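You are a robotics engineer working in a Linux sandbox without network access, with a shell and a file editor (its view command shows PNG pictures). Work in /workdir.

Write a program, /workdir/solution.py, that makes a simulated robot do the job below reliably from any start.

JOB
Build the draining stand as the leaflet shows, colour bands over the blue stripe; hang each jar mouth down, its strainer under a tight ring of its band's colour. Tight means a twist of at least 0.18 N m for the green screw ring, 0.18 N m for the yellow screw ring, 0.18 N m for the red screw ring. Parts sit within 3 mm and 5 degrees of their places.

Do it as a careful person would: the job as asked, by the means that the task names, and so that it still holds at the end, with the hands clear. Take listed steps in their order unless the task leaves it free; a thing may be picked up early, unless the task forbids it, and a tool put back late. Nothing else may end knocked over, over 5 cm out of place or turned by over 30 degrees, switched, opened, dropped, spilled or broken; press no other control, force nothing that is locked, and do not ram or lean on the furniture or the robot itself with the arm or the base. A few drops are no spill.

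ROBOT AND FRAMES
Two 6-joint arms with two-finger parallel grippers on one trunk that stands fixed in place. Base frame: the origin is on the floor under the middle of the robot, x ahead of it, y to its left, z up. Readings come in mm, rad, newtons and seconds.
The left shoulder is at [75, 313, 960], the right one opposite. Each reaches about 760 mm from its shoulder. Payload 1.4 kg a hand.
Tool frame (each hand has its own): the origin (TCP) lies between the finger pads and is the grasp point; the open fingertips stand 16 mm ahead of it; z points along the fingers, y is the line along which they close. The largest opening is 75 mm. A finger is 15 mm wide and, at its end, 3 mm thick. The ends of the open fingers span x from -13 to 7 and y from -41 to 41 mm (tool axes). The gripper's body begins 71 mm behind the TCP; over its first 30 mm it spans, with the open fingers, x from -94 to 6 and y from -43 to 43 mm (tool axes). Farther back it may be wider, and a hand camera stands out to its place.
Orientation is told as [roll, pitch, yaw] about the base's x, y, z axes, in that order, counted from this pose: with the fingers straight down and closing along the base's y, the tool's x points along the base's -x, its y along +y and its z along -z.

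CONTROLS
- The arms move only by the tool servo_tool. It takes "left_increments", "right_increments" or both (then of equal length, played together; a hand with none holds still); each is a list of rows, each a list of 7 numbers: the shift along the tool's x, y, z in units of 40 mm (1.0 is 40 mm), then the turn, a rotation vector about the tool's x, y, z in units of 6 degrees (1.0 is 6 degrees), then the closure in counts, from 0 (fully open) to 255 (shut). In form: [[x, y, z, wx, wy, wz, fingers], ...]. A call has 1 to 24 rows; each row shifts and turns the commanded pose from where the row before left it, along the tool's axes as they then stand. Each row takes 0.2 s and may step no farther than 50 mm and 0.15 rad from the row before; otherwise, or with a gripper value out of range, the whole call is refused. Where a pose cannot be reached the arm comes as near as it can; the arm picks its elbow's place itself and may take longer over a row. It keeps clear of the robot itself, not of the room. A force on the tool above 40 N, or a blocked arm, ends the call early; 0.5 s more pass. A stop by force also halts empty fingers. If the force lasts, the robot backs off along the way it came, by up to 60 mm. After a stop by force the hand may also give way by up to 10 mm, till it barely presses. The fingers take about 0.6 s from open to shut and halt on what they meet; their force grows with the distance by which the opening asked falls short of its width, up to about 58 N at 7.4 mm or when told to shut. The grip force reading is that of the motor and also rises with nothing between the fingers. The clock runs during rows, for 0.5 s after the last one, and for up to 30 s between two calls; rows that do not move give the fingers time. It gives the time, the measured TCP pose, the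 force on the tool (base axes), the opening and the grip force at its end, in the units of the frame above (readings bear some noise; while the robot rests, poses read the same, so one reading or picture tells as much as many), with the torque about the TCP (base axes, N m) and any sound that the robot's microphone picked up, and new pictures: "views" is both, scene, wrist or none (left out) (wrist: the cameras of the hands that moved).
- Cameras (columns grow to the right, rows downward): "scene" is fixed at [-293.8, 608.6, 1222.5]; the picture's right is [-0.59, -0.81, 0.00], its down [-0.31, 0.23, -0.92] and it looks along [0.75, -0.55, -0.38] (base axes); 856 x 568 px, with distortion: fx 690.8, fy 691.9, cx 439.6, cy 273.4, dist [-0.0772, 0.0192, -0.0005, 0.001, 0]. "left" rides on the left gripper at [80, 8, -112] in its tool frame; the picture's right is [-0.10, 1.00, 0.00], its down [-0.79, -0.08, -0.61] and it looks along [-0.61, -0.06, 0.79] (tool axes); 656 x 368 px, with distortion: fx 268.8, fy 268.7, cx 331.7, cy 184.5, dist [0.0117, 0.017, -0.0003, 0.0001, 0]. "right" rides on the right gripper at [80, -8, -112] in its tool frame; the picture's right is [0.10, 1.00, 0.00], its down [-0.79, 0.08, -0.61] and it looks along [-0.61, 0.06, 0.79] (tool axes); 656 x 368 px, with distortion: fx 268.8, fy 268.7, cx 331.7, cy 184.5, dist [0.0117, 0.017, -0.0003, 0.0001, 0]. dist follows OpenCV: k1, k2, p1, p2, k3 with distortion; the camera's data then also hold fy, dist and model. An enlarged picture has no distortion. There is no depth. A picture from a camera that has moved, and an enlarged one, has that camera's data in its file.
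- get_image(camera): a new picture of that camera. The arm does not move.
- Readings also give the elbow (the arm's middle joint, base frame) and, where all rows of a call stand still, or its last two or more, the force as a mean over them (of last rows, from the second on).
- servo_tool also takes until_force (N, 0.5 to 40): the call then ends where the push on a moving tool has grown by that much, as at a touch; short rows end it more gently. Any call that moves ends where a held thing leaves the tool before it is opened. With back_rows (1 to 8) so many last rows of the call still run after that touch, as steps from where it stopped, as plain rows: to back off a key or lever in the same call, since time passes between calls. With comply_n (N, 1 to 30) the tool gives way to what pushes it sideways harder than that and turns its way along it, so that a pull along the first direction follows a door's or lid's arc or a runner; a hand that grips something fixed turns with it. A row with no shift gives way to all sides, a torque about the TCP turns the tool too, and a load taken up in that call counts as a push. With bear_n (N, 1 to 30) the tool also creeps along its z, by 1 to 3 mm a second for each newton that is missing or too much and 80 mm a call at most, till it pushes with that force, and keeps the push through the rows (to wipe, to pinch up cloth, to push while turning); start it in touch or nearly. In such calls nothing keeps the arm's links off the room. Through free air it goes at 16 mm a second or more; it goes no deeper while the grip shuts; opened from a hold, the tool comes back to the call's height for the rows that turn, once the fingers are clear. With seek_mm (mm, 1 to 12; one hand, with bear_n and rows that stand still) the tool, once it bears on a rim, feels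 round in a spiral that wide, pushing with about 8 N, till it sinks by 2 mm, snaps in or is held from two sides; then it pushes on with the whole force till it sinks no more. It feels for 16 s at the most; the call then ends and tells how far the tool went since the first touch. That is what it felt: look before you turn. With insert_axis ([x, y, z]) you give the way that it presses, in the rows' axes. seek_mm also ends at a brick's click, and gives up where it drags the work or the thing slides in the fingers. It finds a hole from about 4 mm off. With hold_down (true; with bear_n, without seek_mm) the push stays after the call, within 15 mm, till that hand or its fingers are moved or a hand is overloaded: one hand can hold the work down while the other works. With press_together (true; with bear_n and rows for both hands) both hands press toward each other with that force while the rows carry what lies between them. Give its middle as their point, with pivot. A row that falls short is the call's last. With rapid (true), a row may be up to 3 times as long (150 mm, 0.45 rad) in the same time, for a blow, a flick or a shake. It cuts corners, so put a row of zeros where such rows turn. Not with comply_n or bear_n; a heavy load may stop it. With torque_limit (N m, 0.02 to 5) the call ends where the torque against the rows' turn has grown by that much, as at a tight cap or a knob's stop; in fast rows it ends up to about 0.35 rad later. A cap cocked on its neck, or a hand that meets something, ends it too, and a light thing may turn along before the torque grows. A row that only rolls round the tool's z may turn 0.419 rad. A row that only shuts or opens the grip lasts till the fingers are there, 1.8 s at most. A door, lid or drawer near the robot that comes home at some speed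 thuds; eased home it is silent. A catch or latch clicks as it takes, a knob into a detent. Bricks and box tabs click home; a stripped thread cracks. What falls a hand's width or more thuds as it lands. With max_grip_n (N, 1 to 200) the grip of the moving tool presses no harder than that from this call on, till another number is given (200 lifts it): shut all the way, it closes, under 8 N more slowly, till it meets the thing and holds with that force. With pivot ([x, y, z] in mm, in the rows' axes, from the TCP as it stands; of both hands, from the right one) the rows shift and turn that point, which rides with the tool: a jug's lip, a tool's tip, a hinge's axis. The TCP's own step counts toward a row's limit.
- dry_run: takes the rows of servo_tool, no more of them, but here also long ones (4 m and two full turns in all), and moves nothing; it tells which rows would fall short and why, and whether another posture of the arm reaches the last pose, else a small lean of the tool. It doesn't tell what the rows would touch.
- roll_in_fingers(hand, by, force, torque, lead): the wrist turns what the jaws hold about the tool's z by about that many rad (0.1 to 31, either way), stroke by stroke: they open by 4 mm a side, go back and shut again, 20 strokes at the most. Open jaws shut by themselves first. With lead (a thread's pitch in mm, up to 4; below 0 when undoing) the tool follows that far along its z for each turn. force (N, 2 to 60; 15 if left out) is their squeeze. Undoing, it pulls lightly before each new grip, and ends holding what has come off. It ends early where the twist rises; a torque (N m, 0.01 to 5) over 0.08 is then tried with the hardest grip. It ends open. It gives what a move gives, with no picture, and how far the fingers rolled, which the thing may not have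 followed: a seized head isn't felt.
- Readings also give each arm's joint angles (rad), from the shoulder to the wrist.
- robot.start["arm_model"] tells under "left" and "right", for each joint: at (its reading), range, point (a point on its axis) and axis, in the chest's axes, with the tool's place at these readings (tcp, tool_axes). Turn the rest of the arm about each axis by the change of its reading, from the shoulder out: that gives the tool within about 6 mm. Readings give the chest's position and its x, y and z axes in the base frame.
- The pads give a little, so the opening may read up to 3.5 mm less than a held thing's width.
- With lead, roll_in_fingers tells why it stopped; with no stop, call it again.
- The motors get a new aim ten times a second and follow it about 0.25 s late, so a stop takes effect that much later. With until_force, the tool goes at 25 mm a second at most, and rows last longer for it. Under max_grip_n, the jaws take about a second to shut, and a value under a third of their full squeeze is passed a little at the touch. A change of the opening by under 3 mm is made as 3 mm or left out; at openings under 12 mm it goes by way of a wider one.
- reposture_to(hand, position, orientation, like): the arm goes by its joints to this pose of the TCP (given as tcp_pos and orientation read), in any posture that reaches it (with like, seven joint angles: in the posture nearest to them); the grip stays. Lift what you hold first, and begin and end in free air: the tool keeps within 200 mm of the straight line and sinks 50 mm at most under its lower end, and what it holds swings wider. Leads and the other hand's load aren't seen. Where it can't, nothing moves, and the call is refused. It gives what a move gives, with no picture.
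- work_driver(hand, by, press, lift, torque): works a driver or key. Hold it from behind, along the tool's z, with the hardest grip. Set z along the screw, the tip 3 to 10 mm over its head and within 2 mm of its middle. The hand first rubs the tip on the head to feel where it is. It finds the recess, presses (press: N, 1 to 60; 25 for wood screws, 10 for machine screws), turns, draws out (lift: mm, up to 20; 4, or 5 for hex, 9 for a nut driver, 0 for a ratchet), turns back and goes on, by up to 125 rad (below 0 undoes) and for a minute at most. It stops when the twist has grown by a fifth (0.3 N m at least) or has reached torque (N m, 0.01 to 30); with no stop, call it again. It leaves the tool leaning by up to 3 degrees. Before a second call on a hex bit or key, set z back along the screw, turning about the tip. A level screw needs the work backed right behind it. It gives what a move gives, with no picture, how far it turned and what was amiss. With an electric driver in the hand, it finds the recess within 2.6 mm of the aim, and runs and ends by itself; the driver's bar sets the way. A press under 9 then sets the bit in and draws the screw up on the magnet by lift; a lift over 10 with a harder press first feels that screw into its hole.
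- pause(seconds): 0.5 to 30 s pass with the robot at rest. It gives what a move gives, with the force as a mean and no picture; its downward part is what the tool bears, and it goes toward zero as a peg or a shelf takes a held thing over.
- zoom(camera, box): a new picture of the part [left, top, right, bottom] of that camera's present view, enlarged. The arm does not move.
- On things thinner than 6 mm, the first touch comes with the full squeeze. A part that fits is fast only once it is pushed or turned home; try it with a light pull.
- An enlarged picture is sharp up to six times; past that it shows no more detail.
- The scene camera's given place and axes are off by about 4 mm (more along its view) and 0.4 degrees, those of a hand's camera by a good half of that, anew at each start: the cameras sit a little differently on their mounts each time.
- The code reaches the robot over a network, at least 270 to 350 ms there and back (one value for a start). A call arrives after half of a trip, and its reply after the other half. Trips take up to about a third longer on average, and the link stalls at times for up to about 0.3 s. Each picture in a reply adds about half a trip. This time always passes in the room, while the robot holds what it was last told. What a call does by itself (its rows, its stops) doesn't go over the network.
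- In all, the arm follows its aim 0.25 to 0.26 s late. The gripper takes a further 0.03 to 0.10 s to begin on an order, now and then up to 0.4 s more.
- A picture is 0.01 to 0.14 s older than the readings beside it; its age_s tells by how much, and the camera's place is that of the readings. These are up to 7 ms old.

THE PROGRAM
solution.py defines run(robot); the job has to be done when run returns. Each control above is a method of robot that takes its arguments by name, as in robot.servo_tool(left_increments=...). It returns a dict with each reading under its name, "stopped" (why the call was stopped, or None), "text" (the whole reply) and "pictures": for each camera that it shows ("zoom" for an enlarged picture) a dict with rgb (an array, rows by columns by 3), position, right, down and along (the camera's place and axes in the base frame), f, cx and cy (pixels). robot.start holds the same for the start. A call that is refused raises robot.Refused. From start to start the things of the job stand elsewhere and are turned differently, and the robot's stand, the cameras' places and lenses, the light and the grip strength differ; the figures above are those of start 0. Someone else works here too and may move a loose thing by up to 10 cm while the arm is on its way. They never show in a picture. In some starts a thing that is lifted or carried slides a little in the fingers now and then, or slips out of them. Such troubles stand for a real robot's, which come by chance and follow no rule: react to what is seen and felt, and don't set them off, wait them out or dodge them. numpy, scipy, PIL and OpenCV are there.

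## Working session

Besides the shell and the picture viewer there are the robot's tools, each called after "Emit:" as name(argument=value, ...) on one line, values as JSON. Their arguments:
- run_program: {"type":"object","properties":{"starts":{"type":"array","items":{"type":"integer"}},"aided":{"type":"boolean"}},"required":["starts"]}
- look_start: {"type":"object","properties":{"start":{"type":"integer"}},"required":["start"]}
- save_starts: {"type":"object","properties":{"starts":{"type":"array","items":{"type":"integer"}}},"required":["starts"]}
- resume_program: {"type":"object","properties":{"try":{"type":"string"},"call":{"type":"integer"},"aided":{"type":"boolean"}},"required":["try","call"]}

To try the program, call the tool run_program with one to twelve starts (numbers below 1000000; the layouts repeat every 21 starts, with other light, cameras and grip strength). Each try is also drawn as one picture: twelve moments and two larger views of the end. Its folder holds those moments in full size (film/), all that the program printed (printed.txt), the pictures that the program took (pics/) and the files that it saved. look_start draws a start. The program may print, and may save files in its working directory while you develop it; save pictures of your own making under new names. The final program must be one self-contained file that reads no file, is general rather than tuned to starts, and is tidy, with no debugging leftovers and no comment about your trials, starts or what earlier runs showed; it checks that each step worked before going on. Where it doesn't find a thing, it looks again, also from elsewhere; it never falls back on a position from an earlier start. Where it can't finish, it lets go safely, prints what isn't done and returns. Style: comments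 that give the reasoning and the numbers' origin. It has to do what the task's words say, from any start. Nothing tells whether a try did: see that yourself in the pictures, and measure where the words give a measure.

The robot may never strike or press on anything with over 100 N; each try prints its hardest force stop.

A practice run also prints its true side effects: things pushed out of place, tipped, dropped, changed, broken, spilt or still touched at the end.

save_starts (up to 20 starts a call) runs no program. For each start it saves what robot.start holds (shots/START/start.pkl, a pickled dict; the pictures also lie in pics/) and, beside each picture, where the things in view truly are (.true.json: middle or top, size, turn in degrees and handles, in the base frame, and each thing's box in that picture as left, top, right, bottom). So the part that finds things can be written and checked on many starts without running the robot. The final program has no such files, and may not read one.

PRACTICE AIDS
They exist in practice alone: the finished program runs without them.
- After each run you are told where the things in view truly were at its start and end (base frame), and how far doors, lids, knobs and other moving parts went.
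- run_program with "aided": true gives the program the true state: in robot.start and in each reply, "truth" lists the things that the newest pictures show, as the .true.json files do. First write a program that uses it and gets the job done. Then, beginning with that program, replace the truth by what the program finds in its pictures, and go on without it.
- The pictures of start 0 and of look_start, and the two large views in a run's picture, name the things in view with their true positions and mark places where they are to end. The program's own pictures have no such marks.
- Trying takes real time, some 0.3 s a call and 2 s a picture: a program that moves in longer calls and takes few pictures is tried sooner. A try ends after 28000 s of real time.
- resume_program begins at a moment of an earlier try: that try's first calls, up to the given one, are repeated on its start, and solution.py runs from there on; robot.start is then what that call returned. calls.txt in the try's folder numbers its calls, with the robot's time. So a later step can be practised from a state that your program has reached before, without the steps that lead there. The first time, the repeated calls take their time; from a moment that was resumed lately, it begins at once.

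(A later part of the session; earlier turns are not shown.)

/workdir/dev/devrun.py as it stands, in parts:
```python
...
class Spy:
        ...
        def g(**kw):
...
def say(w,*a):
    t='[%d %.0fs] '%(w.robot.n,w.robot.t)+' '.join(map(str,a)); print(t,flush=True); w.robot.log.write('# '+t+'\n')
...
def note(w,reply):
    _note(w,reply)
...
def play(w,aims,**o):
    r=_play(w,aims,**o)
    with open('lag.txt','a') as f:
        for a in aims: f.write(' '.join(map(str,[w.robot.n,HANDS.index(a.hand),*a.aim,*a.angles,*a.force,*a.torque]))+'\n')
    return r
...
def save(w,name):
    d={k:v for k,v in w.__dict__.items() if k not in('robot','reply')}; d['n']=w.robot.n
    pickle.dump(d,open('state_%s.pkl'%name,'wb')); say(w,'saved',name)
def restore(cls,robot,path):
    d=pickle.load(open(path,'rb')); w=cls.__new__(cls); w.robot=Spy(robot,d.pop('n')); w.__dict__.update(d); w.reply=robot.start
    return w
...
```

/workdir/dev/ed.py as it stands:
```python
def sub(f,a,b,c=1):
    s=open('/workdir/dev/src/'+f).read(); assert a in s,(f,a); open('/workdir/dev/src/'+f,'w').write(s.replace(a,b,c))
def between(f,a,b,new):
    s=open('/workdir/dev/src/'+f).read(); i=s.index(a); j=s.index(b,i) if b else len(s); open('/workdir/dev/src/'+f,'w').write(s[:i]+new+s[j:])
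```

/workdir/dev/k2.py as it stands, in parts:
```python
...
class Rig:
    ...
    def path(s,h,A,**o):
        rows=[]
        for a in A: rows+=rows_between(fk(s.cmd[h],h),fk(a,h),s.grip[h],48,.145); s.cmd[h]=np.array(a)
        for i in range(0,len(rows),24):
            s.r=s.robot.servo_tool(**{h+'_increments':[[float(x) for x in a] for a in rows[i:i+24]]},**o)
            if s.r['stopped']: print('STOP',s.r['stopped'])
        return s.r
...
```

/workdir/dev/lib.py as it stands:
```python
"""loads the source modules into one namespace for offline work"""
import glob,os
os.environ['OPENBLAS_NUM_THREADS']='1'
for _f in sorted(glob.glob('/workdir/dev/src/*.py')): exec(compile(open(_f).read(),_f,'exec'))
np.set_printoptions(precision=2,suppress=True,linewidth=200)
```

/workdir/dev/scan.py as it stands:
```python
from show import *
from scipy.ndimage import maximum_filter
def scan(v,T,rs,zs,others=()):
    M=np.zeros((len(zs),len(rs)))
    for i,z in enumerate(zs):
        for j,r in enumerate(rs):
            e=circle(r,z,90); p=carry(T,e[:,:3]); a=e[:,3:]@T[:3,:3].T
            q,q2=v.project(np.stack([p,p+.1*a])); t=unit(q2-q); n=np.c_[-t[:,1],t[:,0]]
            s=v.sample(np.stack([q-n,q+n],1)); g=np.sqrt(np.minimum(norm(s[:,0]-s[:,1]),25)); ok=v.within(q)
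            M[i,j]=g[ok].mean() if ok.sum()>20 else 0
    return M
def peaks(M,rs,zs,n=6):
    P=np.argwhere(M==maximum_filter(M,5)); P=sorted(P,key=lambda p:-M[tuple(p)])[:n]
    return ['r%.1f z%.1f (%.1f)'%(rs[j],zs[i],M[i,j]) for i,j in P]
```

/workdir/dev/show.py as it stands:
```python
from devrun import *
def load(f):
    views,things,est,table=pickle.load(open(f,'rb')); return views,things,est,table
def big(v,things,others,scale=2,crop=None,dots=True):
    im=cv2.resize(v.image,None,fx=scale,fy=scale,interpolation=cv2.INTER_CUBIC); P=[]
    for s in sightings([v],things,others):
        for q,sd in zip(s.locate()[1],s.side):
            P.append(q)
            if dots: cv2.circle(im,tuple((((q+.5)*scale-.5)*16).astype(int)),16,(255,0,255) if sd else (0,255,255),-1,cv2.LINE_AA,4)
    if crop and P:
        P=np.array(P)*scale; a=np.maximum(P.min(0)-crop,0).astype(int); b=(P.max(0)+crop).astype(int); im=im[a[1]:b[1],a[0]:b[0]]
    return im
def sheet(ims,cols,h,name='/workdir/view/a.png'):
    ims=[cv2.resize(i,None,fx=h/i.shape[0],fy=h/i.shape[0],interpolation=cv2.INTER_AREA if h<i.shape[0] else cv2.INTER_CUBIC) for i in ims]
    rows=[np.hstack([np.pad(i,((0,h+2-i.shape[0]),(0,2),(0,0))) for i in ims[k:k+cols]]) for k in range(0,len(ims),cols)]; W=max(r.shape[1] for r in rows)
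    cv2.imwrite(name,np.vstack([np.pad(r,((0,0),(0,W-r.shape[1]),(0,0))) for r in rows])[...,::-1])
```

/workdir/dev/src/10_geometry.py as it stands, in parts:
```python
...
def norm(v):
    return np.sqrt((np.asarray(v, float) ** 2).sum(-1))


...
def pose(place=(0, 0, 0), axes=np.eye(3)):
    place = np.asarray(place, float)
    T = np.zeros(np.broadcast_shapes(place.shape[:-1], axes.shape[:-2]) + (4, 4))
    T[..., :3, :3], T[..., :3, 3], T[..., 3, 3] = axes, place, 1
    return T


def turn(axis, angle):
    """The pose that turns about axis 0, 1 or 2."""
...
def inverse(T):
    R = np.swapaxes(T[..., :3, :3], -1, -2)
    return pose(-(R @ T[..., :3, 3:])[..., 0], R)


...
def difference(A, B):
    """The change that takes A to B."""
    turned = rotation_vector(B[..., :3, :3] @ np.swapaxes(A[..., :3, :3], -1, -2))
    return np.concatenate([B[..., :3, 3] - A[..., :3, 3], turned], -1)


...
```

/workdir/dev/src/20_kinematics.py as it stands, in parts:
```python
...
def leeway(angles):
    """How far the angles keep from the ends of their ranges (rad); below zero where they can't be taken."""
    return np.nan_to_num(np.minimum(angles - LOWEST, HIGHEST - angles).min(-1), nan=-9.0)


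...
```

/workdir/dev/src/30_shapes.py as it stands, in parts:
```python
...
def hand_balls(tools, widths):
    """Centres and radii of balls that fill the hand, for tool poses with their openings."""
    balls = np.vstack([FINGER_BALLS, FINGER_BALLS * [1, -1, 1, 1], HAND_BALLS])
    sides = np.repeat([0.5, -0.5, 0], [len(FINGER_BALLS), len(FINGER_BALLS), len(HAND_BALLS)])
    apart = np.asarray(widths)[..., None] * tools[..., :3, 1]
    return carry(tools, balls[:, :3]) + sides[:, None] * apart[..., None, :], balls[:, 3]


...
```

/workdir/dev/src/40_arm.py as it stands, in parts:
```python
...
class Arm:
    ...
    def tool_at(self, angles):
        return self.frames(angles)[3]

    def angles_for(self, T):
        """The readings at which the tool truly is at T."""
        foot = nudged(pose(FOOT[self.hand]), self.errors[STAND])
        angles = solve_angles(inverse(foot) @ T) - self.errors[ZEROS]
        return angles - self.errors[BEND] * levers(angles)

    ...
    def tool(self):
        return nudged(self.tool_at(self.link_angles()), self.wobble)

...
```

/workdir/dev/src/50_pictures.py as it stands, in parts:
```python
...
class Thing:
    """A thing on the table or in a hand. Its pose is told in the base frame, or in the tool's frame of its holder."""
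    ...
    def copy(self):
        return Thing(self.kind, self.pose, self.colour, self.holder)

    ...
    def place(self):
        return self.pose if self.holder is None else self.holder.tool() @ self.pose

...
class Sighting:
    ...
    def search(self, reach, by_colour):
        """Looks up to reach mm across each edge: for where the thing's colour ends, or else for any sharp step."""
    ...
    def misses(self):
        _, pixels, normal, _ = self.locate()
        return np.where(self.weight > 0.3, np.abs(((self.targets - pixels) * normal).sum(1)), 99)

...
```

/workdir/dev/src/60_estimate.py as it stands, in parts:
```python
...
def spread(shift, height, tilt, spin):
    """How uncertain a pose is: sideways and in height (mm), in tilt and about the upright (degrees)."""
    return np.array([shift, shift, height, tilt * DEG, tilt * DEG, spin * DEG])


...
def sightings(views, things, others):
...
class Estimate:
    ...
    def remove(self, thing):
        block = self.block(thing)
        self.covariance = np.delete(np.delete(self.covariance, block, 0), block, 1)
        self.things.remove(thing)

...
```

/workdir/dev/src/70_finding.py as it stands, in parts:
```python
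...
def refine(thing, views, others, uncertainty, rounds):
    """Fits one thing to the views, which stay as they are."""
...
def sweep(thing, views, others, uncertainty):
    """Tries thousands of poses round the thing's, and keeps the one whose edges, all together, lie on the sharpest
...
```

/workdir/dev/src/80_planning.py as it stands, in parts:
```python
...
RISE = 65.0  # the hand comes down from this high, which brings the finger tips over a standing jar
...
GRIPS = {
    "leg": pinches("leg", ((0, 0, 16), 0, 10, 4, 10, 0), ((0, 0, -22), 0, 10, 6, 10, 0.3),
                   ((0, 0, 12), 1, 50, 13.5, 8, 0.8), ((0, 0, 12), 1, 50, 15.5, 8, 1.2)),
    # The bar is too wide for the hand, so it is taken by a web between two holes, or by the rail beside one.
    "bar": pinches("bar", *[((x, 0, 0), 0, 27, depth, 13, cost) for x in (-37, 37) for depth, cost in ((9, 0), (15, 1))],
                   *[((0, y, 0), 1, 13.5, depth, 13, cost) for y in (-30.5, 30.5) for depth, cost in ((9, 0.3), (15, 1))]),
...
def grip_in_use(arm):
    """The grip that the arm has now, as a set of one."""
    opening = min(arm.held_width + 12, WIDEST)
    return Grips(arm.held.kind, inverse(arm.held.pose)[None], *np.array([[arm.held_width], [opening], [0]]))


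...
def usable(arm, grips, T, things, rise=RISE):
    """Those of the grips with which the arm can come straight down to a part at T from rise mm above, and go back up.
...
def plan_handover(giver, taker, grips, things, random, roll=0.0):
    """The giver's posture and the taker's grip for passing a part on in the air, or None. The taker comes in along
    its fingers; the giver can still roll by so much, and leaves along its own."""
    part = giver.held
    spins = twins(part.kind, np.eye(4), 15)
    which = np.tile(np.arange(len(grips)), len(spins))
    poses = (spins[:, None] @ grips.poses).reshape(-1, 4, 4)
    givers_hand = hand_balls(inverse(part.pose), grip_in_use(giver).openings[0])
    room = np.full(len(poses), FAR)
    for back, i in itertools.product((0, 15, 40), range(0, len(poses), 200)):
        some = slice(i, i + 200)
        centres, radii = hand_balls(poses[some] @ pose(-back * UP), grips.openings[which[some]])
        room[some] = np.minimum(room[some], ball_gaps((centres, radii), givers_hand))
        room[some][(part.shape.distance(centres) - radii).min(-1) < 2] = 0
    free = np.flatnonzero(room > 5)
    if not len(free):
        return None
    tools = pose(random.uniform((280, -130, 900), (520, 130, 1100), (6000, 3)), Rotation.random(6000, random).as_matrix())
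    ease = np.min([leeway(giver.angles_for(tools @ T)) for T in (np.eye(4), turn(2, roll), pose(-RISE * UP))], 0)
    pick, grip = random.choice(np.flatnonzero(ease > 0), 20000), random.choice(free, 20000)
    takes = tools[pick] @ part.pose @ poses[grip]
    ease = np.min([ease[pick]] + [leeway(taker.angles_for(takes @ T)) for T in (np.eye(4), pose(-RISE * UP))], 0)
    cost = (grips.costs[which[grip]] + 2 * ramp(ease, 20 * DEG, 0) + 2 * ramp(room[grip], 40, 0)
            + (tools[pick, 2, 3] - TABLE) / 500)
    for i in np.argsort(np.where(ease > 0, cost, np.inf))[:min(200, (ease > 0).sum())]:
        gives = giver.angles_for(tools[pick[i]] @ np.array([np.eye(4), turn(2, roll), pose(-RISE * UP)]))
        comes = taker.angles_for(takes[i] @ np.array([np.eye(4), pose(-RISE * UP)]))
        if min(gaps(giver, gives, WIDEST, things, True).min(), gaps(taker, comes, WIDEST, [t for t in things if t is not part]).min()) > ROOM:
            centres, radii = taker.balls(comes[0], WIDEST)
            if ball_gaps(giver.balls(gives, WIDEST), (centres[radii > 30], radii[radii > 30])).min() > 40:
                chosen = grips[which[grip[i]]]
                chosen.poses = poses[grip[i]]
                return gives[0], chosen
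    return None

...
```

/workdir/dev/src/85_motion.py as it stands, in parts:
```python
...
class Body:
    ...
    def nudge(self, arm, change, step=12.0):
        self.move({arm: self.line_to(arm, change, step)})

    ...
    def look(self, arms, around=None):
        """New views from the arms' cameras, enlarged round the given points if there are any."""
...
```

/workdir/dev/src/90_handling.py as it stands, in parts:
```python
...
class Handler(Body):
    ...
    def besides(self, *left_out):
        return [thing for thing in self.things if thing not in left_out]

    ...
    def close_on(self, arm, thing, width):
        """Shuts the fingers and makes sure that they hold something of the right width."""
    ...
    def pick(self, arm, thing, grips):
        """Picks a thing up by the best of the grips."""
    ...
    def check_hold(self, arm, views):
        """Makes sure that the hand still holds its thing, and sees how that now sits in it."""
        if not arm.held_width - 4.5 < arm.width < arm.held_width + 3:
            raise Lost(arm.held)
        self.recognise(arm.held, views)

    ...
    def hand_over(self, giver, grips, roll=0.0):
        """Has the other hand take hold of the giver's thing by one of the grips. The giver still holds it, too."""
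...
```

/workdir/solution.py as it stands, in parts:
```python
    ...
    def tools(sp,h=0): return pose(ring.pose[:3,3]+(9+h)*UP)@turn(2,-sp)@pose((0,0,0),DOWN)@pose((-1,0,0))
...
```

```bash
cd /workdir; grep -v '^None' runs/016_start0/printed.txt | sed -e "s/'sprouting'/J/; s/'mesh stra'/S/; s/'green scr'/R/; s/\.0,/,/g; s/\.0\]/]/g" | cut -c1-230 | head -42; python - <<'EOF'
import json,glob
f=sorted(glob.glob('/workdir/shots/0/pics/*scene.true.json'))[0]
d=json.load(open(f)); 
for t in (d if isinstance(d,list) else d.get('things',d)):
    if 'ring' in t['name'] or 'jar' in t['name'] or 'strainer' in t['name']: print(t)
EOF
```

```text
[-150. -145. -140. -135. -130. -125. -120. -115. -110. -105. -100.  -95.  -90.  -85.  -80.  -75.  -70.  -65.  -60.  -55.  -50.  -45.  -40.  -35.  -30.  -25.  -20.  -15.  -10.   -5.    0.    5.   10.
   15.   20.   25.   30.   35.   40.   45.   50.   55.   60.   65.   70.   75.   80.] [[  41.59   28.64   99.56   53.93   -1.88 -108.3 ]
 [  29.16   28.55   99.84   53.83   -1.82  109.28]]
[383 616s] recognise ring [373. -74. 841.] merit 0.96 [ 1.1 -1.3  0.7  1.2  2.  -0.1]
[385 618s] measure r:ring 90 48% (0.0 -0.6 c0) r:jar 98 48% (0.2 -0.3 c5)  wob [-0.   0.3 -0.1 -0.1  0.1 -0. ]
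[392 627s]  [(J, [370, -70, 786], 91, 0), (S, [370, -70, 832], -147, 0), (R, [370, -70, 839], -141, 0)] z 851.7 w 61.9 f [-0.36 -0.51  0.22] t [-0.01 -0.02  0.  ] lead [ 0.2  0.6 -0.5  0.1  0.3  0.3]
[395 631s]  [(J, [370, -70, 786], 91, 0), (S, [371, -70, 833], -147, 0), (R, [370, -70, 839], -141, 0)] z 851.8 w 45.1 f [-0.2  -0.26 -0.14] t [0.   0.02 0.01] lead [ 0.1  0.4 -0.2  0.   0.1  0.2]
[398 635s]  [(J, [368, -70, 786], 63, 0), (S, [368, -69, 832], -175, 0), (R, [368, -70, 839], 172, 0)] z 850.8 w 45.1 f [-0.99 -0.43  3.24] t [ 0.01 -0.01  0.  ] lead [-0.1  1.5 -0.1 -0.7 -0.7  0.4]
[401 639s]  [(J, [368, -69, 786], 58, 0), (S, [369, -68, 832], 179, 0), (R, [368, -69, 838], 124, 0)] z 850.4 w 45.1 f [-1.25 -0.82  2.83] t [0.02 0.03 0.02] lead [-0.3  1.4 -0.1 -1.2 -0.2  0.5]
[404 643s]  [(J, [370, -69, 786], 34, 0), (S, [370, -69, 833], 156, 0), (R, [370, -69, 838], 76, 0)] z 850.2 w 45.1 f [0.93 0.76 4.22] t [-0.04  0.06  0.03] lead [-0.1  1.3 -0.  -0.9  0.7  0.4]
[407 647s]  [(J, [367, -68, 786], 18, 0), (S, [368, -68, 833], 139, 0), (R, [367, -68, 838], 28, 0)] z 850.1 w 45.1 f [0.22 0.65 3.94] t [ 0.   -0.06  0.04] lead [-0.3  1.1  0.2 -0.4  1.5  0.5]
[411 652s]  [(J, [367, -68, 786], 18, 0), (S, [367, -68, 832], 139, 0), (R, [367, -68, 837], 28, 0)] z 849.6 w 60.2 f [0.75 0.23 0.15] t [ 0.02  0.   -0.01] lead [-0.1  0.  -0.1  0.1  0.1  0. ]
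[414 658s] measure r:ring 90 19% (0.0 1.6 c1)  wob [ 0.5 -0.3 -0.2  0.   0.  -0. ]
[414 658s] ring [372.1 -74.4 842.3] [0.01 0.   1.  ]
[415 659s] saved stroke0
[418 663s]  [(J, [367, -68, 786], 18, 0), (S, [367, -68, 833], 140, 0), (R, [367, -68, 838], 28, 0)] z 852.0 w 45.1 f [-0.08  0.09  0.02] t [-0.01 -0.02  0.02] lead [ 0.   0.3 -0.2 -0.  -0.1  0.1]
[421 667s]  [(J, [365, -67, 786], -6, 0), (S, [365, -66, 832], 116, 0), (R, [365, -67, 837], -19, 0)] z 850.9 w 45.1 f [-1.65 -1.31  3.19] t [ 0.01 -0.03  0.03] lead [-0.3  1.4  0.1 -1.  -0.7  0.4]
[424 671s]  [(J, [365, -66, 786], -15, 0), (S, [365, -66, 832], 107, 0), (R, [365, -66, 837], -67, 0)] z 850.6 w 45.1 f [-1.64 -0.66  2.8 ] t [0.   0.   0.01] lead [-0.3  1.5 -0.1 -1.4 -0.1  0.1]
[427 675s]  [(J, [368, -67, 786], -33, 0), (S, [368, -67, 833], 89, 0), (R, [368, -67, 836], -115, 0)] z 850.3 w 45.1 f [0.19 0.44 2.88] t [0.04 0.02 0.05] lead [-0.1  1.2  0.3 -1.3  0.9  0.6]
[430 679s]  [(J, [368, -66, 786], -38, 0), (S, [368, -66, 832], 84, 0), (R, [368, -66, 836], -163, 0)] z 849.6 w 45.1 f [0.54 0.87 3.59] t [ 0.03 -0.04  0.03] lead [-0.4  1.   0.5 -0.2  1.4  0.4]
[434 684s]  [(J, [368, -66, 786], -38, 0), (S, [368, -66, 832], 84, 0), (R, [368, -66, 836], -163, 0)] z 849.8 w 59.8 f [ 0.91  0.57 -0.11] t [ 0.02 -0.01  0.  ] lead [-0.2  0.1 -0.1  0.   0.2  0.1]
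[437 690s] measure r:ring 90 22% (0.1 1.7 c2)  wob [-0.2 -0.5  0.2  0.   0.  -0. ]
[437 690s] ring [372.42 -72.4  841.48] [0.01 0.   1.  ]
[443 698s] saved stroke1
[446 701s]  [(J, [368, -66, 786], -38, 0), (S, [368, -66, 832], 84, 0), (R, [368, -66, 836], -163, 0)] z 850.6 w 45.1 f [ 0.04  0.12 -0.1 ] t [-0.02  0.    0.  ] lead [-0.2  0.6 -0.6  0.3 -0.2 -0.1]
[449 705s]  [(J, [365, -63, 786], -70, 0), (S, [366, -64, 833], 52, 0), (R, [365, -63, 836], 150, 0)] z 850.0 w 45.1 f [-1.53 -1.09  2.53] t [ 0.01 -0.05  0.04] lead [-0.4  1.3  0.2 -0.8 -0.8  0.2]
[452 709s]  [(J, [367, -65, 786], -99, 0), (S, [367, -65, 833], 23, 0), (R, [367, -65, 836], 102, 0)] z 849.5 w 45.1 f [-0.67 -0.18  2.49] t [-0.01 -0.02  0.08] lead [-0.2  1.2  0.1 -1.4 -0.   0.6]
[455 713s]  [(J, [367, -64, 786], -114, 0), (S, [367, -65, 833], 7, 0), (R, [367, -64, 835], 54, 0)] z 849.4 w 45.1 f [0.59 0.85 3.15] t [ 0.05 -0.04  0.04] lead [-0.3  0.9  0.7 -1.6  0.7  0.4]
[458 717s]  [(J, [367, -66, 786], -135, 0), (S, [367, -67, 833], -13, 0), (R, [367, -66, 835], 6, 0)] z 849.1 w 45.1 f [0.43 0.84 3.5 ] t [ 0.07 -0.04  0.02] lead [-0.3  1.   0.5 -0.6  1.1  0.7]
[462 722s]  [(J, [366, -67, 786], -135, 0), (S, [366, -68, 832], -13, 0), (R, [366, -67, 835], 6, 0)] z 849.2 w 60.2 f [ 0.15 -0.12 -0.2 ] t [-0.01 -0.02 -0.02] lead [-0.2  0.3 -0.4  0.2 -0.1 -0. ]
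[465 728s] measure r:ring 89 58% (0.0 2.2 c1)  wob [0.2 0.2 0.2 0.  0.  0. ]
[465 728s] ring [371.21 -72.81 840.82] [0.01 0.   1.  ]
[466 729s] saved stroke2
[469 733s]  [(J, [365, -68, 786], -135, 0), (S, [365, -68, 833], -13, 0), (R, [365, -68, 835], 6, 0)] z 850.2 w 44.8 f [0.31 0.59 0.24] t [-0.02 -0.02 -0.01] lead [-0.1  0.2 -0.2 -0.2 -0.3 -0.1]
[472 737s]  [(J, [362, -67, 786], -172, 0), (S, [362, -67, 833], -51, 0), (R, [362, -67, 835], -41, 0)] z 849.8 w 44.8 f [-1.25 -1.22  2.74] t [0.   0.02 0.02] lead [-0.3  1.6 -0.2 -1.2 -0.8  0.2]
[475 741s]  [(J, [364, -68, 786], 146, 1), (S, [364, -67, 833], -92, 1), (R, [364, -67, 835], -89, 1)] z 849.5 w 44.8 f [-0.95 -0.44  3.15] t [0.03 0.07 0.02] lead [-0.2  1.4 -0.  -1.9 -0.4  0.3]
[478 745s]  [(J, [368, -64, 786], 112, 0), (S, [368, -64, 833], -126, 0), (R, [368, -64, 835], -137, 0)] z 849.4 w 44.8 f [-0.01  0.23  3.34] t [ 0.03  0.08 -0.01] lead [-0.2  1.2  0.4 -1.   0.7  0.3]
[481 749s]  [(J, [368, -64, 786], 89, 0), (S, [368, -64, 833], -149, 0), (R, [368, -64, 834], 175, 0)] z 849.1 w 44.8 f [0.93 1.08 4.02] t [-0.04  0.03  0.05] lead [-0.2  1.   0.6 -0.   1.6  0.5]
[485 754s]  [(J, [368, -64, 786], 89, 0), (S, [368, -64, 832], -149, 0), (R, [368, -64, 834], 175, 0)] z 849.2 w 59.8 f [ 0.2   0.18 -0.22] t [-0.01 -0.01 -0.01] lead [-0.2  0.1 -0.1  0.1  0.1  0.1]
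[488 759s] measure r:ring 85 15% (0.1 1.7 c1)  wob [-0.6 -0.6  0.4 -0.   0.  -0. ]
[488 759s] ring [373.35 -70.72 840.41] [0.01 0.   1.  ]
[492 765s] saved stroke3
{'name': 'sprouting jar', 'centre': [425.0, 72.0, 786.0], 'size': [56.0, 56.0, 102.0], 'yaw': -129.0, 'tilt': 0, 'foot_top_z': [735.0, 837.0]}
{'name': 'mesh strainer', 'centre': [556.0, -284.0, 751.0], 'size': [38.0, 38.0, 13.0], 'yaw': -175.0, 'tilt': 0, 'foot_top_z': [745.0, 758.0], 'box': [549, 252, 570, 266]}
{'name': 'sprouting jar', 'centre': [646.0, -256.0, 796.0], 'size': [56.0, 56.0, 102.0], 'yaw': 46.0, 'tilt': 0, 'foot_top_z': [745.0, 847.0], 'box': [505, 199, 532, 257]}
{'name': 'mesh strainer', 'centre': [780.0, -371.0, 741.0], 'size': [38.0, 38.0, 13.0], 'yaw': 47.0, 'tilt': 0, 'foot_top_z': [735.0, 748.0], 'box': [505, 220, 523, 231]}
{'name': 'sprouting jar', 'centre': [644.0, -43.0, 762.0], 'size': [56.0, 56.0, 102.0], 'yaw': 4.0, 'tilt': 90, 'foot_top_z': [724.0, 801.0], 'box': [398, 252, 426, 287]}
{'name': 'mesh strainer', 'centre': [430.0, -221.0, 751.0], 'size': [38.0, 38.0, 13.0], 'yaw': -97.0, 'tilt': 0, 'foot_top_z': [745.0, 758.0], 'box': [574, 281, 597, 296]}
{'name': 'green screw ring', 'centre': [341.0, 226.0, 743.0], 'size': [46.0, 46.0, 16.0], 'yaw': -156.0, 'tilt': 0, 'foot_top_z': [735.0, 751.0], 'box': [372, 386, 408, 417]}
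{'name': 'yellow screw ring', 'centre': [409.0, 383.0, 753.0], 'size': [46.0, 46.0, 16.0], 'yaw': -92.0, 'tilt': 0, 'foot_top_z': [745.0, 761.0], 'box': [230, 394, 270, 426]}
{'name': 'red screw ring', 'centre': [499.0, 380.0, 753.0], 'size': [46.0, 46.0, 16.0], 'yaw': -92.0, 'tilt': 0, 'foot_top_z': [745.0, 761.0], 'box': [208, 363, 246, 392]}
```

```bash
cd /workdir/dev; python - <<'EOF'
from ed import *
sub('80_planning.py','''    givers_hand = hand_balls(inverse(part.pose), grip_in_use(giver).openings[0])
''','''    rolls = turn(2, np.linspace(0, roll, 1 + int(roll / 0.7)))
    centres, radii = hand_balls(inverse(part.pose) @ rolls, grip_in_use(giver).openings[0])
    givers_hand = centres.reshape(-1, 3), np.tile(radii, len(rolls))
''')
sub('80_planning.py','''    for back, i in itertools.product((0, 15, 40), range(0, len(poses), 200)):
        some = slice(i, i + 200)''','''    for back, i in itertools.product((0, 15, 40), range(0, len(poses), 50)):
        some = slice(i, i + 50)''')
sub('80_planning.py','''    ease = np.min([leeway(giver.angles_for(tools @ T)) for T in (np.eye(4), turn(2, roll), pose(-RISE * UP))], 0)
''','''    moves = np.vstack([rolls, pose(-RISE * UP) @ rolls[[0, -1]]])
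    ease = leeway(giver.angles_for(tools[:, None] @ moves)).min(-1)
''')
sub('80_planning.py','''        gives = giver.angles_for(tools[pick[i]] @ np.array([np.eye(4), turn(2, roll), pose(-RISE * UP)]))
''','''        gives = giver.angles_for(tools[pick[i]] @ moves)
''')
sub('80_planning.py','(6000, 3)), Rotation.random(6000, random)','(12000, 3)), Rotation.random(12000, random)')
EOF
cat > t_hand.py <<'EOF'
from devrun import *
class Rb: start={}; Refused=Exception
w=restore(Handler,Rb,'/workdir/runs/016_start0/state_stroke3.pkl'); L,R=w.arms.values()
jar=min(w.estimate.all('jar'),key=lambda j:norm(j.pose[:2,3]-(370,-70)))
st=min(w.estimate.all('strainer'),key=lambda j:norm(j.pose[:2,3]-jar.pose[:2,3]))
ring=[t for t in w.estimate.all('ring') if t.colour=='green'][0]; bar=w.estimate.all('bar')[0]
for t in (jar,st,ring): w.estimate.remove(t)
cap=Thing('capped jar',pose((1,0,9+RING_HOME))@pose((0,0,0),DOWN),'green',R); R.held=cap; R.held_width=46; w.estimate.add(cap,IN_HAND)
for x in HOLES:
    T=bar.pose@pose((x,0,BAR_HALF+JAR_SHOULDER),DOWN)
    for arm,giver in ((L,R),(R,L)):
        t0=time.time(); g=usable(arm,GRIPS['capped jar'],T,w.besides(cap),110)
        print(x,arm.hand,len(g),[('%.1f'%c,int(p[2,3]),int(np.degrees(np.arccos(p[2,2])))) for c,p in sorted(zip(g.costs,g.poses),key=lambda a:a[0])[:6]])
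        if arm is L:
            r=plan_handover(R,L,g,w.things,w.random,180*DEG)
            print('   %.1fs'%(time.time()-t0),r and (r[0]/DEG,r[1].costs,R.tool_at(r[0])[:3,2:].T,L.angles_for(R.tool_at(r[0])@cap.pose@r[1].poses)/DEG))
EOF
python t_hand.py
```

```text
-74.0 left 41 [('0.2', -32, 29), ('0.2', -32, 36), ('0.2', -32, 42), ('0.2', -32, 48), ('0.3', -32, 54), ('0.3', -10, 24)]
   1.6s (array([ 43.32,  38.46,  80.31,  29.3 , -33.94, -82.93]), np.float64(0.4565853688213818), array([[ -0.03,   0.71,  -0.71],
       [420.84, 116.89, 901.1 ]]), array([  4.33,  36.68, 117.36,  23.4 ,  56.32, -89.78]))
-74.0 right 19 [('0.3', -32, 65), ('0.4', -32, 72), ('0.4', -32, 78), ('0.4', -10, 72), ('0.5', -32, 84), ('0.5', -10, 78)]
0.0 left 31 [('0.2', -32, 36), ('0.2', -32, 42), ('0.2', -32, 48), ('0.3', -32, 54), ('0.3', -32, 60), ('0.3', -32, 65)]
   1.2s (array([ 45.24,  23.28, 114.7 ,  -8.51, -42.72, -78.61]), np.float64(0.3317170730847696), array([[ -0.05,   0.88,  -0.47],
       [355.31, 112.43, 915.69]]), array([  9.38,  27.07, 123.65,  43.76,  50.  , -75.94]))
0.0 right 21 [('0.3', -32, 54), ('0.3', -32, 60), ('0.3', -32, 65), ('0.4', -32, 72), ('0.4', -10, 54), ('0.4', -32, 78)]
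74.0 left 32 [('0.2', -32, 42), ('0.2', -32, 48), ('0.3', -32, 54), ('0.3', -32, 60), ('0.3', -32, 65), ('0.4', -32, 72)]
   1.1s (array([ 44.21,  17.71, 116.6 ,   2.91, -30.15, -85.37]), np.float64(0.3703409732361441), array([[  0.11,   0.77,  -0.63],
       [371.08,  64.86, 911.09]]), array([ -0.74,  36.34, 117.62,  30.93,  56.45, -80.3 ]))
74.0 right 23 [('0.2', -32, 48), ('0.3', -32, 42), ('0.3', -32, 54), ('0.3', -32, 60), ('0.3', -32, 65), ('0.4', -32, 72)]
```

```bash
cd /workdir; cat > solution.py <<'EOF'
import sys; sys.path.insert(0,'/workdir/dev')
from devrun import *
def run(robot):
    w=restore(Handler,robot,'/workdir/runs/016_start0/state_stroke3.pkl')
    L,R=w.arms.values()
    jar=min(w.estimate.all('jar'),key=lambda j:norm(j.pose[:2,3]-(370,-70)))
    st=min(w.estimate.all('strainer'),key=lambda j:norm(j.pose[:2,3]-jar.pose[:2,3]))
    ring=[t for t in w.estimate.all('ring') if t.colour=='green'][0]; bar=w.estimate.all('bar')[0]
    for t in (jar,st,ring): w.estimate.remove(t)
    cap=Thing('capped jar',pose([*ring.pose[:2,3],TABLE+JAR_HALF]),'green'); w.estimate.add(cap,IN_HAND)
    w.close_on(R,cap,46); w.nudge(R,RISE*UP,8); w.check_hold(R,w.look([R]))
    T=bar.pose@pose((-74,0,BAR_HALF+JAR_SHOULDER),DOWN)
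    w.hand_over(R,usable(L,GRIPS['capped jar'],T,w.besides(cap),110),180*DEG)
    save(w,'both')
    def tr():
        w.note(w.robot.pause(seconds=0.5)); w.robot.get_image(camera='right')
        ax=R.tool()[:3,2]
        say(w,[(t['name'][:1],t['centre'],t.get('yaw'),t.get('tilt')) for t in w.robot.truth if t['centre'][2]>850 and ('green' in t['name'] or 'jar' in t['name'])],'j6 %.1f'%(R.angles[5]/DEG),'w',R.width,L.width,'f',R.force,L.force,'t %.2f %.2f'%(R.torque@ax,L.torque@ax),'lead',((R.aim-R.angles)/DEG).round(1),((L.aim-L.angles)/DEG).round(1))
    tr()
    base=cap.place(); axis=-base[:3,2]; T0=R.tool(); A0=R.angles_for(T0); aim0=R.aim.copy()
    def at(a): return aim0+R.angles_for(base@turn(2,-a)@inverse(base)@T0)-A0
    for k in range(22):
        print(w.play({R:at((k*8+np.array([4,8]))*DEG)})); tr()
        if abs(R.torque@axis)>0.3 and 'state_t' not in dir(): state_t=1; save(w,'tight')
        if abs(R.torque@axis)>2: break
EOF
```

```text
(no output)
```

Emit:
resume_program(try="016_start0", call=492, aided=true)

```text
start 0: the program ran to its end; ended at 877 s after 92 calls; force stops 0; side effects: jr jar0 is still touched; jr ring0 is still touched; picture: runs/017_start0/film.png
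truly, at the start (base frame, mm): drip dish middle [540.0, 90.0, 746.0], turned -90.0 degrees; holed bar middle [513.0, 490.0, 765.0], turned -2.0 degrees; stand leg middle [599.0, 377.0, 785.0], turned -92.0 degrees; stand leg middle [597.0, 317.0, 785.0], turned -92.0 degrees; sprouting jar middle [425.0, 72.0, 786.0], turned -129.0 degrees; mesh strainer middle [556.0, -284.0, 751.0], turned -175.0 degrees; sprouting jar middle [646.0, -256.0, 796.0], turned 46.0 degrees; mesh strainer middle [780.0, -371.0, 741.0], turned 47.0 degrees; sprouting jar middle [644.0, -43.0, 762.0], turned 4.0 degrees; mesh strainer middle [430.0, -221.0, 751.0], turned -97.0 degrees; green screw ring middle [341.0, 226.0, 743.0], turned -156.0 degrees; yellow screw ring middle [409.0, 383.0, 753.0], turned -92.0 degrees; red screw ring middle [499.0, 380.0, 753.0], turned -92.0 degrees; draining stand parts board middle [510.0, 410.0, 748.0], turned -92.0 degrees; draining stand parts board middle [508.0, -247.0, 740.0], turned -88.0 degrees
truly, at the end (base frame, mm): drip dish middle [541.0, 90.0, 746.0], turned -90.0 degrees; holed bar middle [541.0, 89.0, 811.0], turned -90.0 degrees; stand leg middle [541.0, 213.0, 780.0], turned -90.0 degrees; stand leg middle [541.0, -35.0, 780.0], turned -90.0 degrees; sprouting jar middle [364.0, 96.0, 873.0], turned 58.0 degrees; mesh strainer middle [556.0, -284.0, 751.0], turned -175.0 degrees; sprouting jar middle [646.0, -256.0, 796.0], turned 46.0 degrees; mesh strainer middle [780.0, -371.0, 741.0], turned 47.0 degrees; sprouting jar middle [644.0, -43.0, 762.0], turned 4.0 degrees; mesh strainer middle [368.0, 67.0, 909.0], turned 170.0 degrees; green screw ring middle [368.0, 67.0, 910.0], turned 82.0 degrees; yellow screw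 ring middle [409.0, 383.0, 753.0], turned -92.0 degrees; red screw ring middle [499.0, 380.0, 753.0], turned -92.0 degrees; draining stand parts board middle [510.0, 410.0, 748.0], turned -92.0 degrees; draining stand parts board middle [508.0, -247.0, 740.0], turned -88.0 degrees
)] j6 12.5 w 44.1 54.9 f [ 0.08 -1.59 -0.49] [0.38 2.09 0.04] t -0.72 0.59 lead [-0.3  0.9 -0.4  1.7 -0.5  4.9] [-0.2 -0.5 -0.1 -2.3 -0.6 -0.5]
None
[560 850s] [('s', [371.0, 99.0, 877.0], 58.0, 38), ('g', [377.0, 70.0, 915.0], 81.0, 38)] j6 22.1 w 40.6 54.9 f [ 1.63 -0.28  0.23] [ 0.22  0.77 -0.6 ] t -0.46 0.36 lead [-0.1  0.8 -0.4  2.4 -0.7  2.6] [-0.1 -0.5 -0.1 -1.9 -0.6 -1. ]
   !! 561 ['stopped in row 2 (right hand): the held thing left the tool; the commanded pose is now the measured one']
stopped in row 2 (right hand): the held thing left the tool; the commanded pose is now the measured one
[563 854s] [('s', [367.0, 97.0, 873.0], 58.0, 39), ('g', [372.0, 67.0, 911.0], 81.0, 39)] j6 31.3 w 0.0 54.9 f [-0.38 -0.07 -0.14] [ 0.13  0.05 -0.7 ] t 0.03 0.01 lead [ 0.  -0.1  0.1 -0.3 -0.   0. ] [ 0.1 -0.7 -0.  -1.6  0.5 -2.8]
None
[566 857s] [('s', [365.0, 97.0, 873.0], 58.0, 39), ('g', [369.0, 67.0, 911.0], 82.0, 39)] j6 39.2 w 0.0 54.9 f [3.56 1.03 0.12] [-1.11  0.2  -0.47] t -0.03 0.01 lead [ 0.5 -0.1  0.6  1.6 -1.5  0.3] [ 0.1 -0.6 -0.1 -1.5  0.6 -3.7]
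None
[569 860s] [('s', [365.0, 97.0, 873.0], 58.0, 39), ('g', [368.0, 67.0, 911.0], 82.0, 39)] j6 46.6 w 0.0 54.9 f [3.12 0.44 0.09] [-1.35  0.43 -0.31] t -0.00 -0.01 lead [ 0.5 -0.3  0.9  1.2 -1.4  0.3] [ 0.1 -0.6 -0.2 -1.4  0.6 -3.7]
None
[572 864s] [('s', [365.0, 96.0, 873.0], 58.0, 39), ('g', [368.0, 67.0, 910.0], 82.0, 39)] j6 54.3 w 0.0 54.9 f [ 3.35  0.13 -0.31] [-1.35  0.62 -0.36] t 0.01 -0.02 lead [ 0.6 -0.4  0.8  1.2 -1.1  0.2] [ 0.1 -0.5 -0.3 -1.4  0.6 -3.7]
None
[575 867s] [('s', [365.0, 96.0, 873.0], 58.0, 39), ('g', [368.0, 67.0, 910.0], 82.0, 39)] j6 62.0 w 0.0 54.9 f [ 3.49  0.32 -0.04] [-1.2   0.84 -0.25] t -0.00 -0.02 lead [ 0.6 -0.3  0.6  1.3 -1.3  0.1] [ 0.2 -0.6 -0.2 -1.4  0.5 -3.8]
None
[578 870s] [('s', [364.0, 96.0, 873.0], 58.0, 39), ('g', [368.0, 67.0, 910.0], 82.0, 39)] j6 69.4 w 0.0 54.9 f [ 3.47  0.61 -0.21] [-1.65  0.31 -0.47] t -0.01 -0.00 lead [ 0.6 -0.5  1.   0.6 -1.5  0.3] [ 0.2 -0.5 -0.4 -1.2  0.5 -3.6]
None
[581 873s] [('s', [364.0, 96.0, 873.0], 58.0, 39), ('g', [368.0, 67.0, 910.0], 82.0, 39)] j6 77.3 w 0.0 54.9 f [ 3.27 -0.01 -0.51] [-1.39  0.57 -0.23] t 0.01 -0.04 lead [ 0.6 -0.4  0.6  1.  -1.3  0.2] [ 0.2 -0.6 -0.3 -1.5  0.5 -3.9]
None
[584 877s] [('s', [364.0, 96.0, 873.0], 58.0, 39), ('g', [368.0, 67.0, 910.0], 82.0, 39)] j6 85.1 w 0.0 54.9 f [ 3.12 -0.31 -0.48] [-1.48  0.57  0.07] t 0.04 -0.02 lead [ 0.7 -0.5  0.7  0.7 -1.2  0.2] [ 0.2 -0.6 -0.3 -1.5  0.5 -3.8]
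```

```bash
cd /workdir; grep -v '^None' runs/017_start0/printed.txt | sed -e "s/\.0,/,/g; s/\.0\]/]/g; s/  */ /g" | cut -c1-250 | head -24; grep '!!' runs/017_start0/trace.txt
```

```text
[496 771s] recognise capped jar held merit 0.79 [-1.6 -0.6 -2.4 0. -0.2 0.1]
[496 771s] handover [ 40.42 30.62 83.1 44.36 -35.14 -79.34] 0.4102041484744802 [ 0.33 -0.92 0.21] [ -0.53 1.45 -32.37]
[502 783s] recognise capped jar held merit 0.64 [ 0.2 -0.1 0.4 0. 0.2 0. ]
[505 786s] measure r:capp 212 65% (0.1 -1.5 c3) l:capp 196 13% (0.1 1.6 c3) wob [ 0. 0.1 -0.8 -0.1 -0. -0. ] [-0. -0.1 0.8 -0. 0. 0. ]
[509 790s] measure r:capp 212 67% (0.1 -1.1 c1) l:capp 202 5% (0.0 0.1 c1) wob [ 0.2 0.2 -0.3 -0.1 0. 0. ] [-0.2 -0.2 0.3 0. -0. -0. ]
[516 802s] saved both
[518 803s] [('s', [375, 100, 874], 59, 39), ('g', [381, 70, 912], 159, 39)] j6 -79.6 w 45.1 54.9 f [-0.58 -0.63 -0.31] [0.33 0.47 0.02] t -0.08 0.01 lead [-0.1 0.1 -0. -1.2 -0.4 0.2] [-0.3 -0.6 0.3 -0.6 0.2 -0.8]
[521 807s] [('s', [375, 100, 875], 59, 39), ('g', [380, 70, 912], 152, 39)] j6 -71.9 w 45.1 54.9 f [-0.01 -0.02 0.08] [ 0.39 0.44 -0.05] t -0.03 0.06 lead [-0.1 0.4 -0.6 -0.7 -0.5 0.4] [-0.3 -0.5 0.1 -0.4 0.3 -0.7]
[524 810s] [('s', [375, 100, 875], 59, 39), ('g', [380, 70, 912], 144, 39)] j6 -64.5 w 45.1 54.9 f [-1.4 -1. -0.79] [0.39 0.28 0.03] t -0.08 0.05 lead [-0.2 0.7 -1.1 -0.4 -0.6 0.7] [-0.2 -0.5 0.1 -0.3 0.2 -0.9]
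[527 814s] [('s', [374, 100, 875], 59, 39), ('g', [380, 70, 912], 135, 39)] j6 -56.7 w 45.1 54.9 f [-1.6 -1.14 -0.78] [ 0.74 0.56 -0.02] t -0.07 0.02 lead [-0.2 0.7 -1. -0.5 -0.6 0.5] [-0.2 -0.6 0.3 -0.7 0.2 -1.1]
[530 817s] [('s', [375, 100, 875], 59, 39), ('g', [380, 70, 912], 126, 39)] j6 -49.2 w 45.1 54.9 f [-1.48 -0.9 -0.57] [0.48 0.61 0.15] t -0.09 0.03 lead [-0.2 0.4 -0.4 -0.9 -0.5 0.7] [-0.2 -0.6 0.3 -0.8 0.2 -1.1]
[533 820s] [('s', [375, 100, 875], 59, 39), ('g', [380, 70, 912], 117, 39)] j6 -41.8 w 45.1 54.9 f [-1.64 -0.85 -1. ] [ 0.42 0.1 -0.25] t -0.08 0.00 lead [-0.2 0.8 -1.1 -0.3 -0.5 0.7] [-0.2 -0.5 0.1 -0.4 0.2 -0.8]
[536 823s] [('s', [375, 100, 875], 59, 38), ('g', [380, 70, 913], 106, 38)] j6 -34.3 w 45.1 54.9 f [-1.56 -0.77 -1.03] [0.6 0.29 0.03] t -0.06 0.02 lead [-0.1 0.5 -0.7 -0.6 -0.5 0.6] [-0.2 -0.5 0.2 -0.5 0.1 -0.8]
[539 826s] [('s', [375, 100, 875], 59, 38), ('g', [381, 71, 912], 97, 38)] j6 -27.9 w 45.1 54.9 f [-0.94 -1.14 -0.54] [-0.07 0.62 -0.06] t -0.15 0.14 lead [-0.2 0.4 -0.4 -0.8 -0.3 1.6] [-0.3 -0.6 0.3 -0.6 0.1 -0.8]
[542 830s] [('s', [374, 100, 876], 59, 38), ('g', [380, 71, 914], 90, 38)] j6 -22.2 w 45.1 54.9 f [-1.6 -1.79 -1.2 ] [ 0.09 0.87 -0.01] t -0.43 0.34 lead [-0.3 0.7 -0.6 -0.9 -0.5 3.2] [-0.3 -0.6 0.3 -1.1 -0.2 -0.9]
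[542 830s] saved tight
[545 833s] [('s', [373, 100, 876], 59, 38), ('g', [380, 71, 913], 86, 38)] j6 -16.4 w 45.1 54.9 f [-1.33 -2.66 -0.91] [-0.01 1.95 -0.23] t -0.65 0.64 lead [-0.4 0.9 -0.9 -0.4 -0.2 4.8] [-0.2 -0.6 0.2 -1.4 -0.3 -0.8]
[548 836s] [('s', [373, 100, 876], 59, 38), ('g', [379, 71, 913], 85, 38)] j6 -9.6 w 44.8 54.9 f [-1.31 -2.21 -0.95] [0.51 1.81 0.3 ] t -0.64 0.61 lead [-0.4 0.9 -0.8 0. -0. 5.2] [-0.2 -0.6 0.1 -1.7 -0.3 -0.6]
[551 840s] [('s', [372, 100, 876], 58, 38), ('g', [379, 71, 914], 82, 38)] j6 -3.5 w 44.8 54.9 f [-0.87 -2.45 -1.16] [0.85 2.09 0.18] t -0.90 0.77 lead [-0.6 1. -0.8 0.5 -0.1 6.4] [-0.3 -0.5 0. -2. -0.4 -0.4]
[554 843s] [('s', [372, 100, 877], 58, 38), ('g', [379, 71, 914], 82, 38)] j6 5.5 w 44.4 54.9 f [-0.36 -1.58 -0.8 ] [ 0.44 1.97 -0.05] t -0.65 0.59 lead [-0.4 1. -0.7 1.3 -0.2 4.7] [-0.3 -0.6 0.1 -2.3 -0.5 -0.7]
[557 846s] [('s', [371, 99, 877], 58, 38), ('g', [379, 71, 915], 81, 38)] j6 12.5 w 44.1 54.9 f [ 0.08 -1.59 -0.49] [0.38 2.09 0.04] t -0.72 0.59 lead [-0.3 0.9 -0.4 1.7 -0.5 4.9] [-0.2 -0.5 -0.1 -2.3 -0.6 -0.5]
[560 850s] [('s', [371, 99, 877], 58, 38), ('g', [377, 70, 915], 81, 38)] j6 22.1 w 40.6 54.9 f [ 1.63 -0.28 0.23] [ 0.22 0.77 -0.6 ] t -0.46 0.36 lead [-0.1 0.8 -0.4 2.4 -0.7 2.6] [-0.1 -0.5 -0.1 -1.9 -0.6 -1. ]
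 !! 561 ['stopped in row 2 (right hand): the held thing left the tool; the commanded pose is now the measured one']
stopped in row 2 (right hand): the held thing left the tool; the commanded pose is now the measured one
   !! ['stopped in row 2 (right hand): the held thing left the tool; the commanded pose is now the measured one']
```

View /workdir/runs/017_start0/film.png

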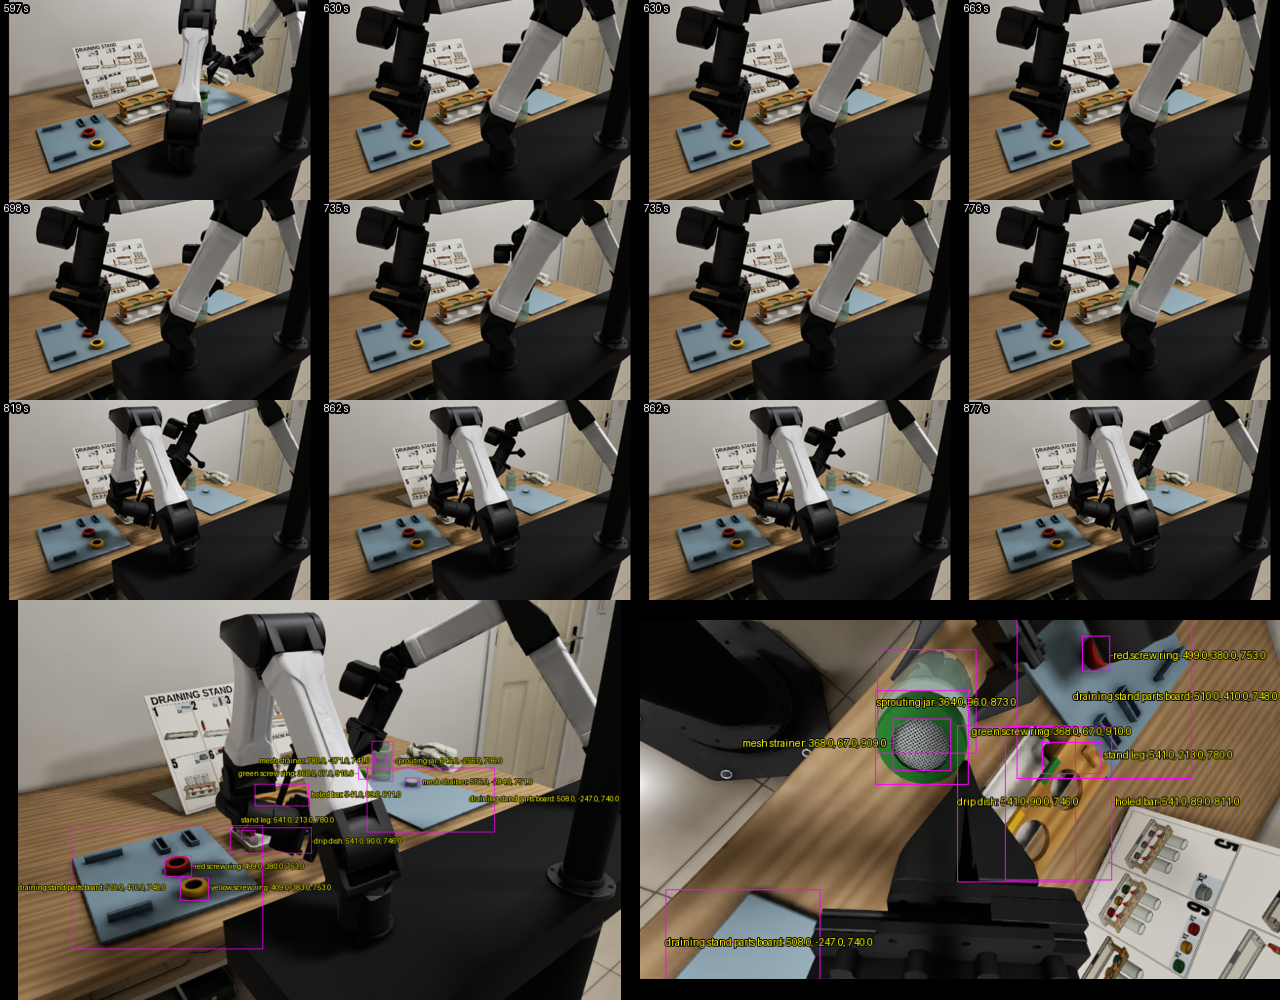

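```bash
cd /workdir/dev; cat > t_a.py <<'EOF'
from scan import *
ims=[]
for n in ['016_start0/m0414','017_start0/m0509']:
    views,things,est,_=load(f'/workdir/runs/{n}.pkl'); v=views[-1]; t=things[0]
    s=sightings([v],[t],est.things)[0]
    tr=t.copy(); others=[o for o in est.things if o is not t]
    def hits(): 
        s=sightings([v],[tr],others)[0]; s.search(0.6,False); m=s.misses(); return '%.0f%% reach %.1f px med %.1f'%(100*(m<s.reach/2.5).mean(),s.reach,np.median(m[m<90])),(difference(t.pose,tr.pose)*SS).round(2)
    print(n,hits()); sweep(tr,[v],others,spread(1.5,1.5,1,1)); print(hits()); ims.append(big(v,[tr],others,1,20))
    for r in (1,0.6,0.6): refine(tr,[v],others,spread(1.5,1.5,1,1),[(r,False)]); print(hits())
    ims.append(big(v,[tr],others,1,20))
sheet(ims,2,420)
EOF
python t_a.py
```

```text
016_start0/m0414 ('62% reach 4.0 px med 1.2', array([0., 0., 0., 0., 0., 0.]))
('86% reach 4.0 px med 0.6', array([-0.71,  0.36, -1.12,  0.26,  0.1 ,  0.78]))
('87% reach 4.0 px med 0.5', array([-0.7 ,  0.36, -1.14,  0.26, -0.11,  0.78]))
('87% reach 4.0 px med 0.5', array([-0.69,  0.34, -1.13,  0.22, -0.23,  0.78]))
('86% reach 4.0 px med 0.4', array([-0.67,  0.33, -1.11,  0.19, -0.28,  0.78]))
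017_start0/m0509 ('50% reach 2.0 px med 0.5', array([0., 0., 0., 0., 0., 0.]))
('50% reach 2.0 px med 0.5', array([-0.12, -0.14, -0.06, -0.07,  0.28, -0.79]))
('53% reach 2.0 px med 0.5', array([-0.02, -0.04, -0.02, -0.09,  0.24, -0.79]))
('50% reach 2.0 px med 0.5', array([ 0.01, -0.02,  0.  , -0.08,  0.19, -0.79]))
('52% reach 2.0 px med 0.5', array([ 0.02, -0.  ,  0.02, -0.07,  0.17, -0.79]))
```

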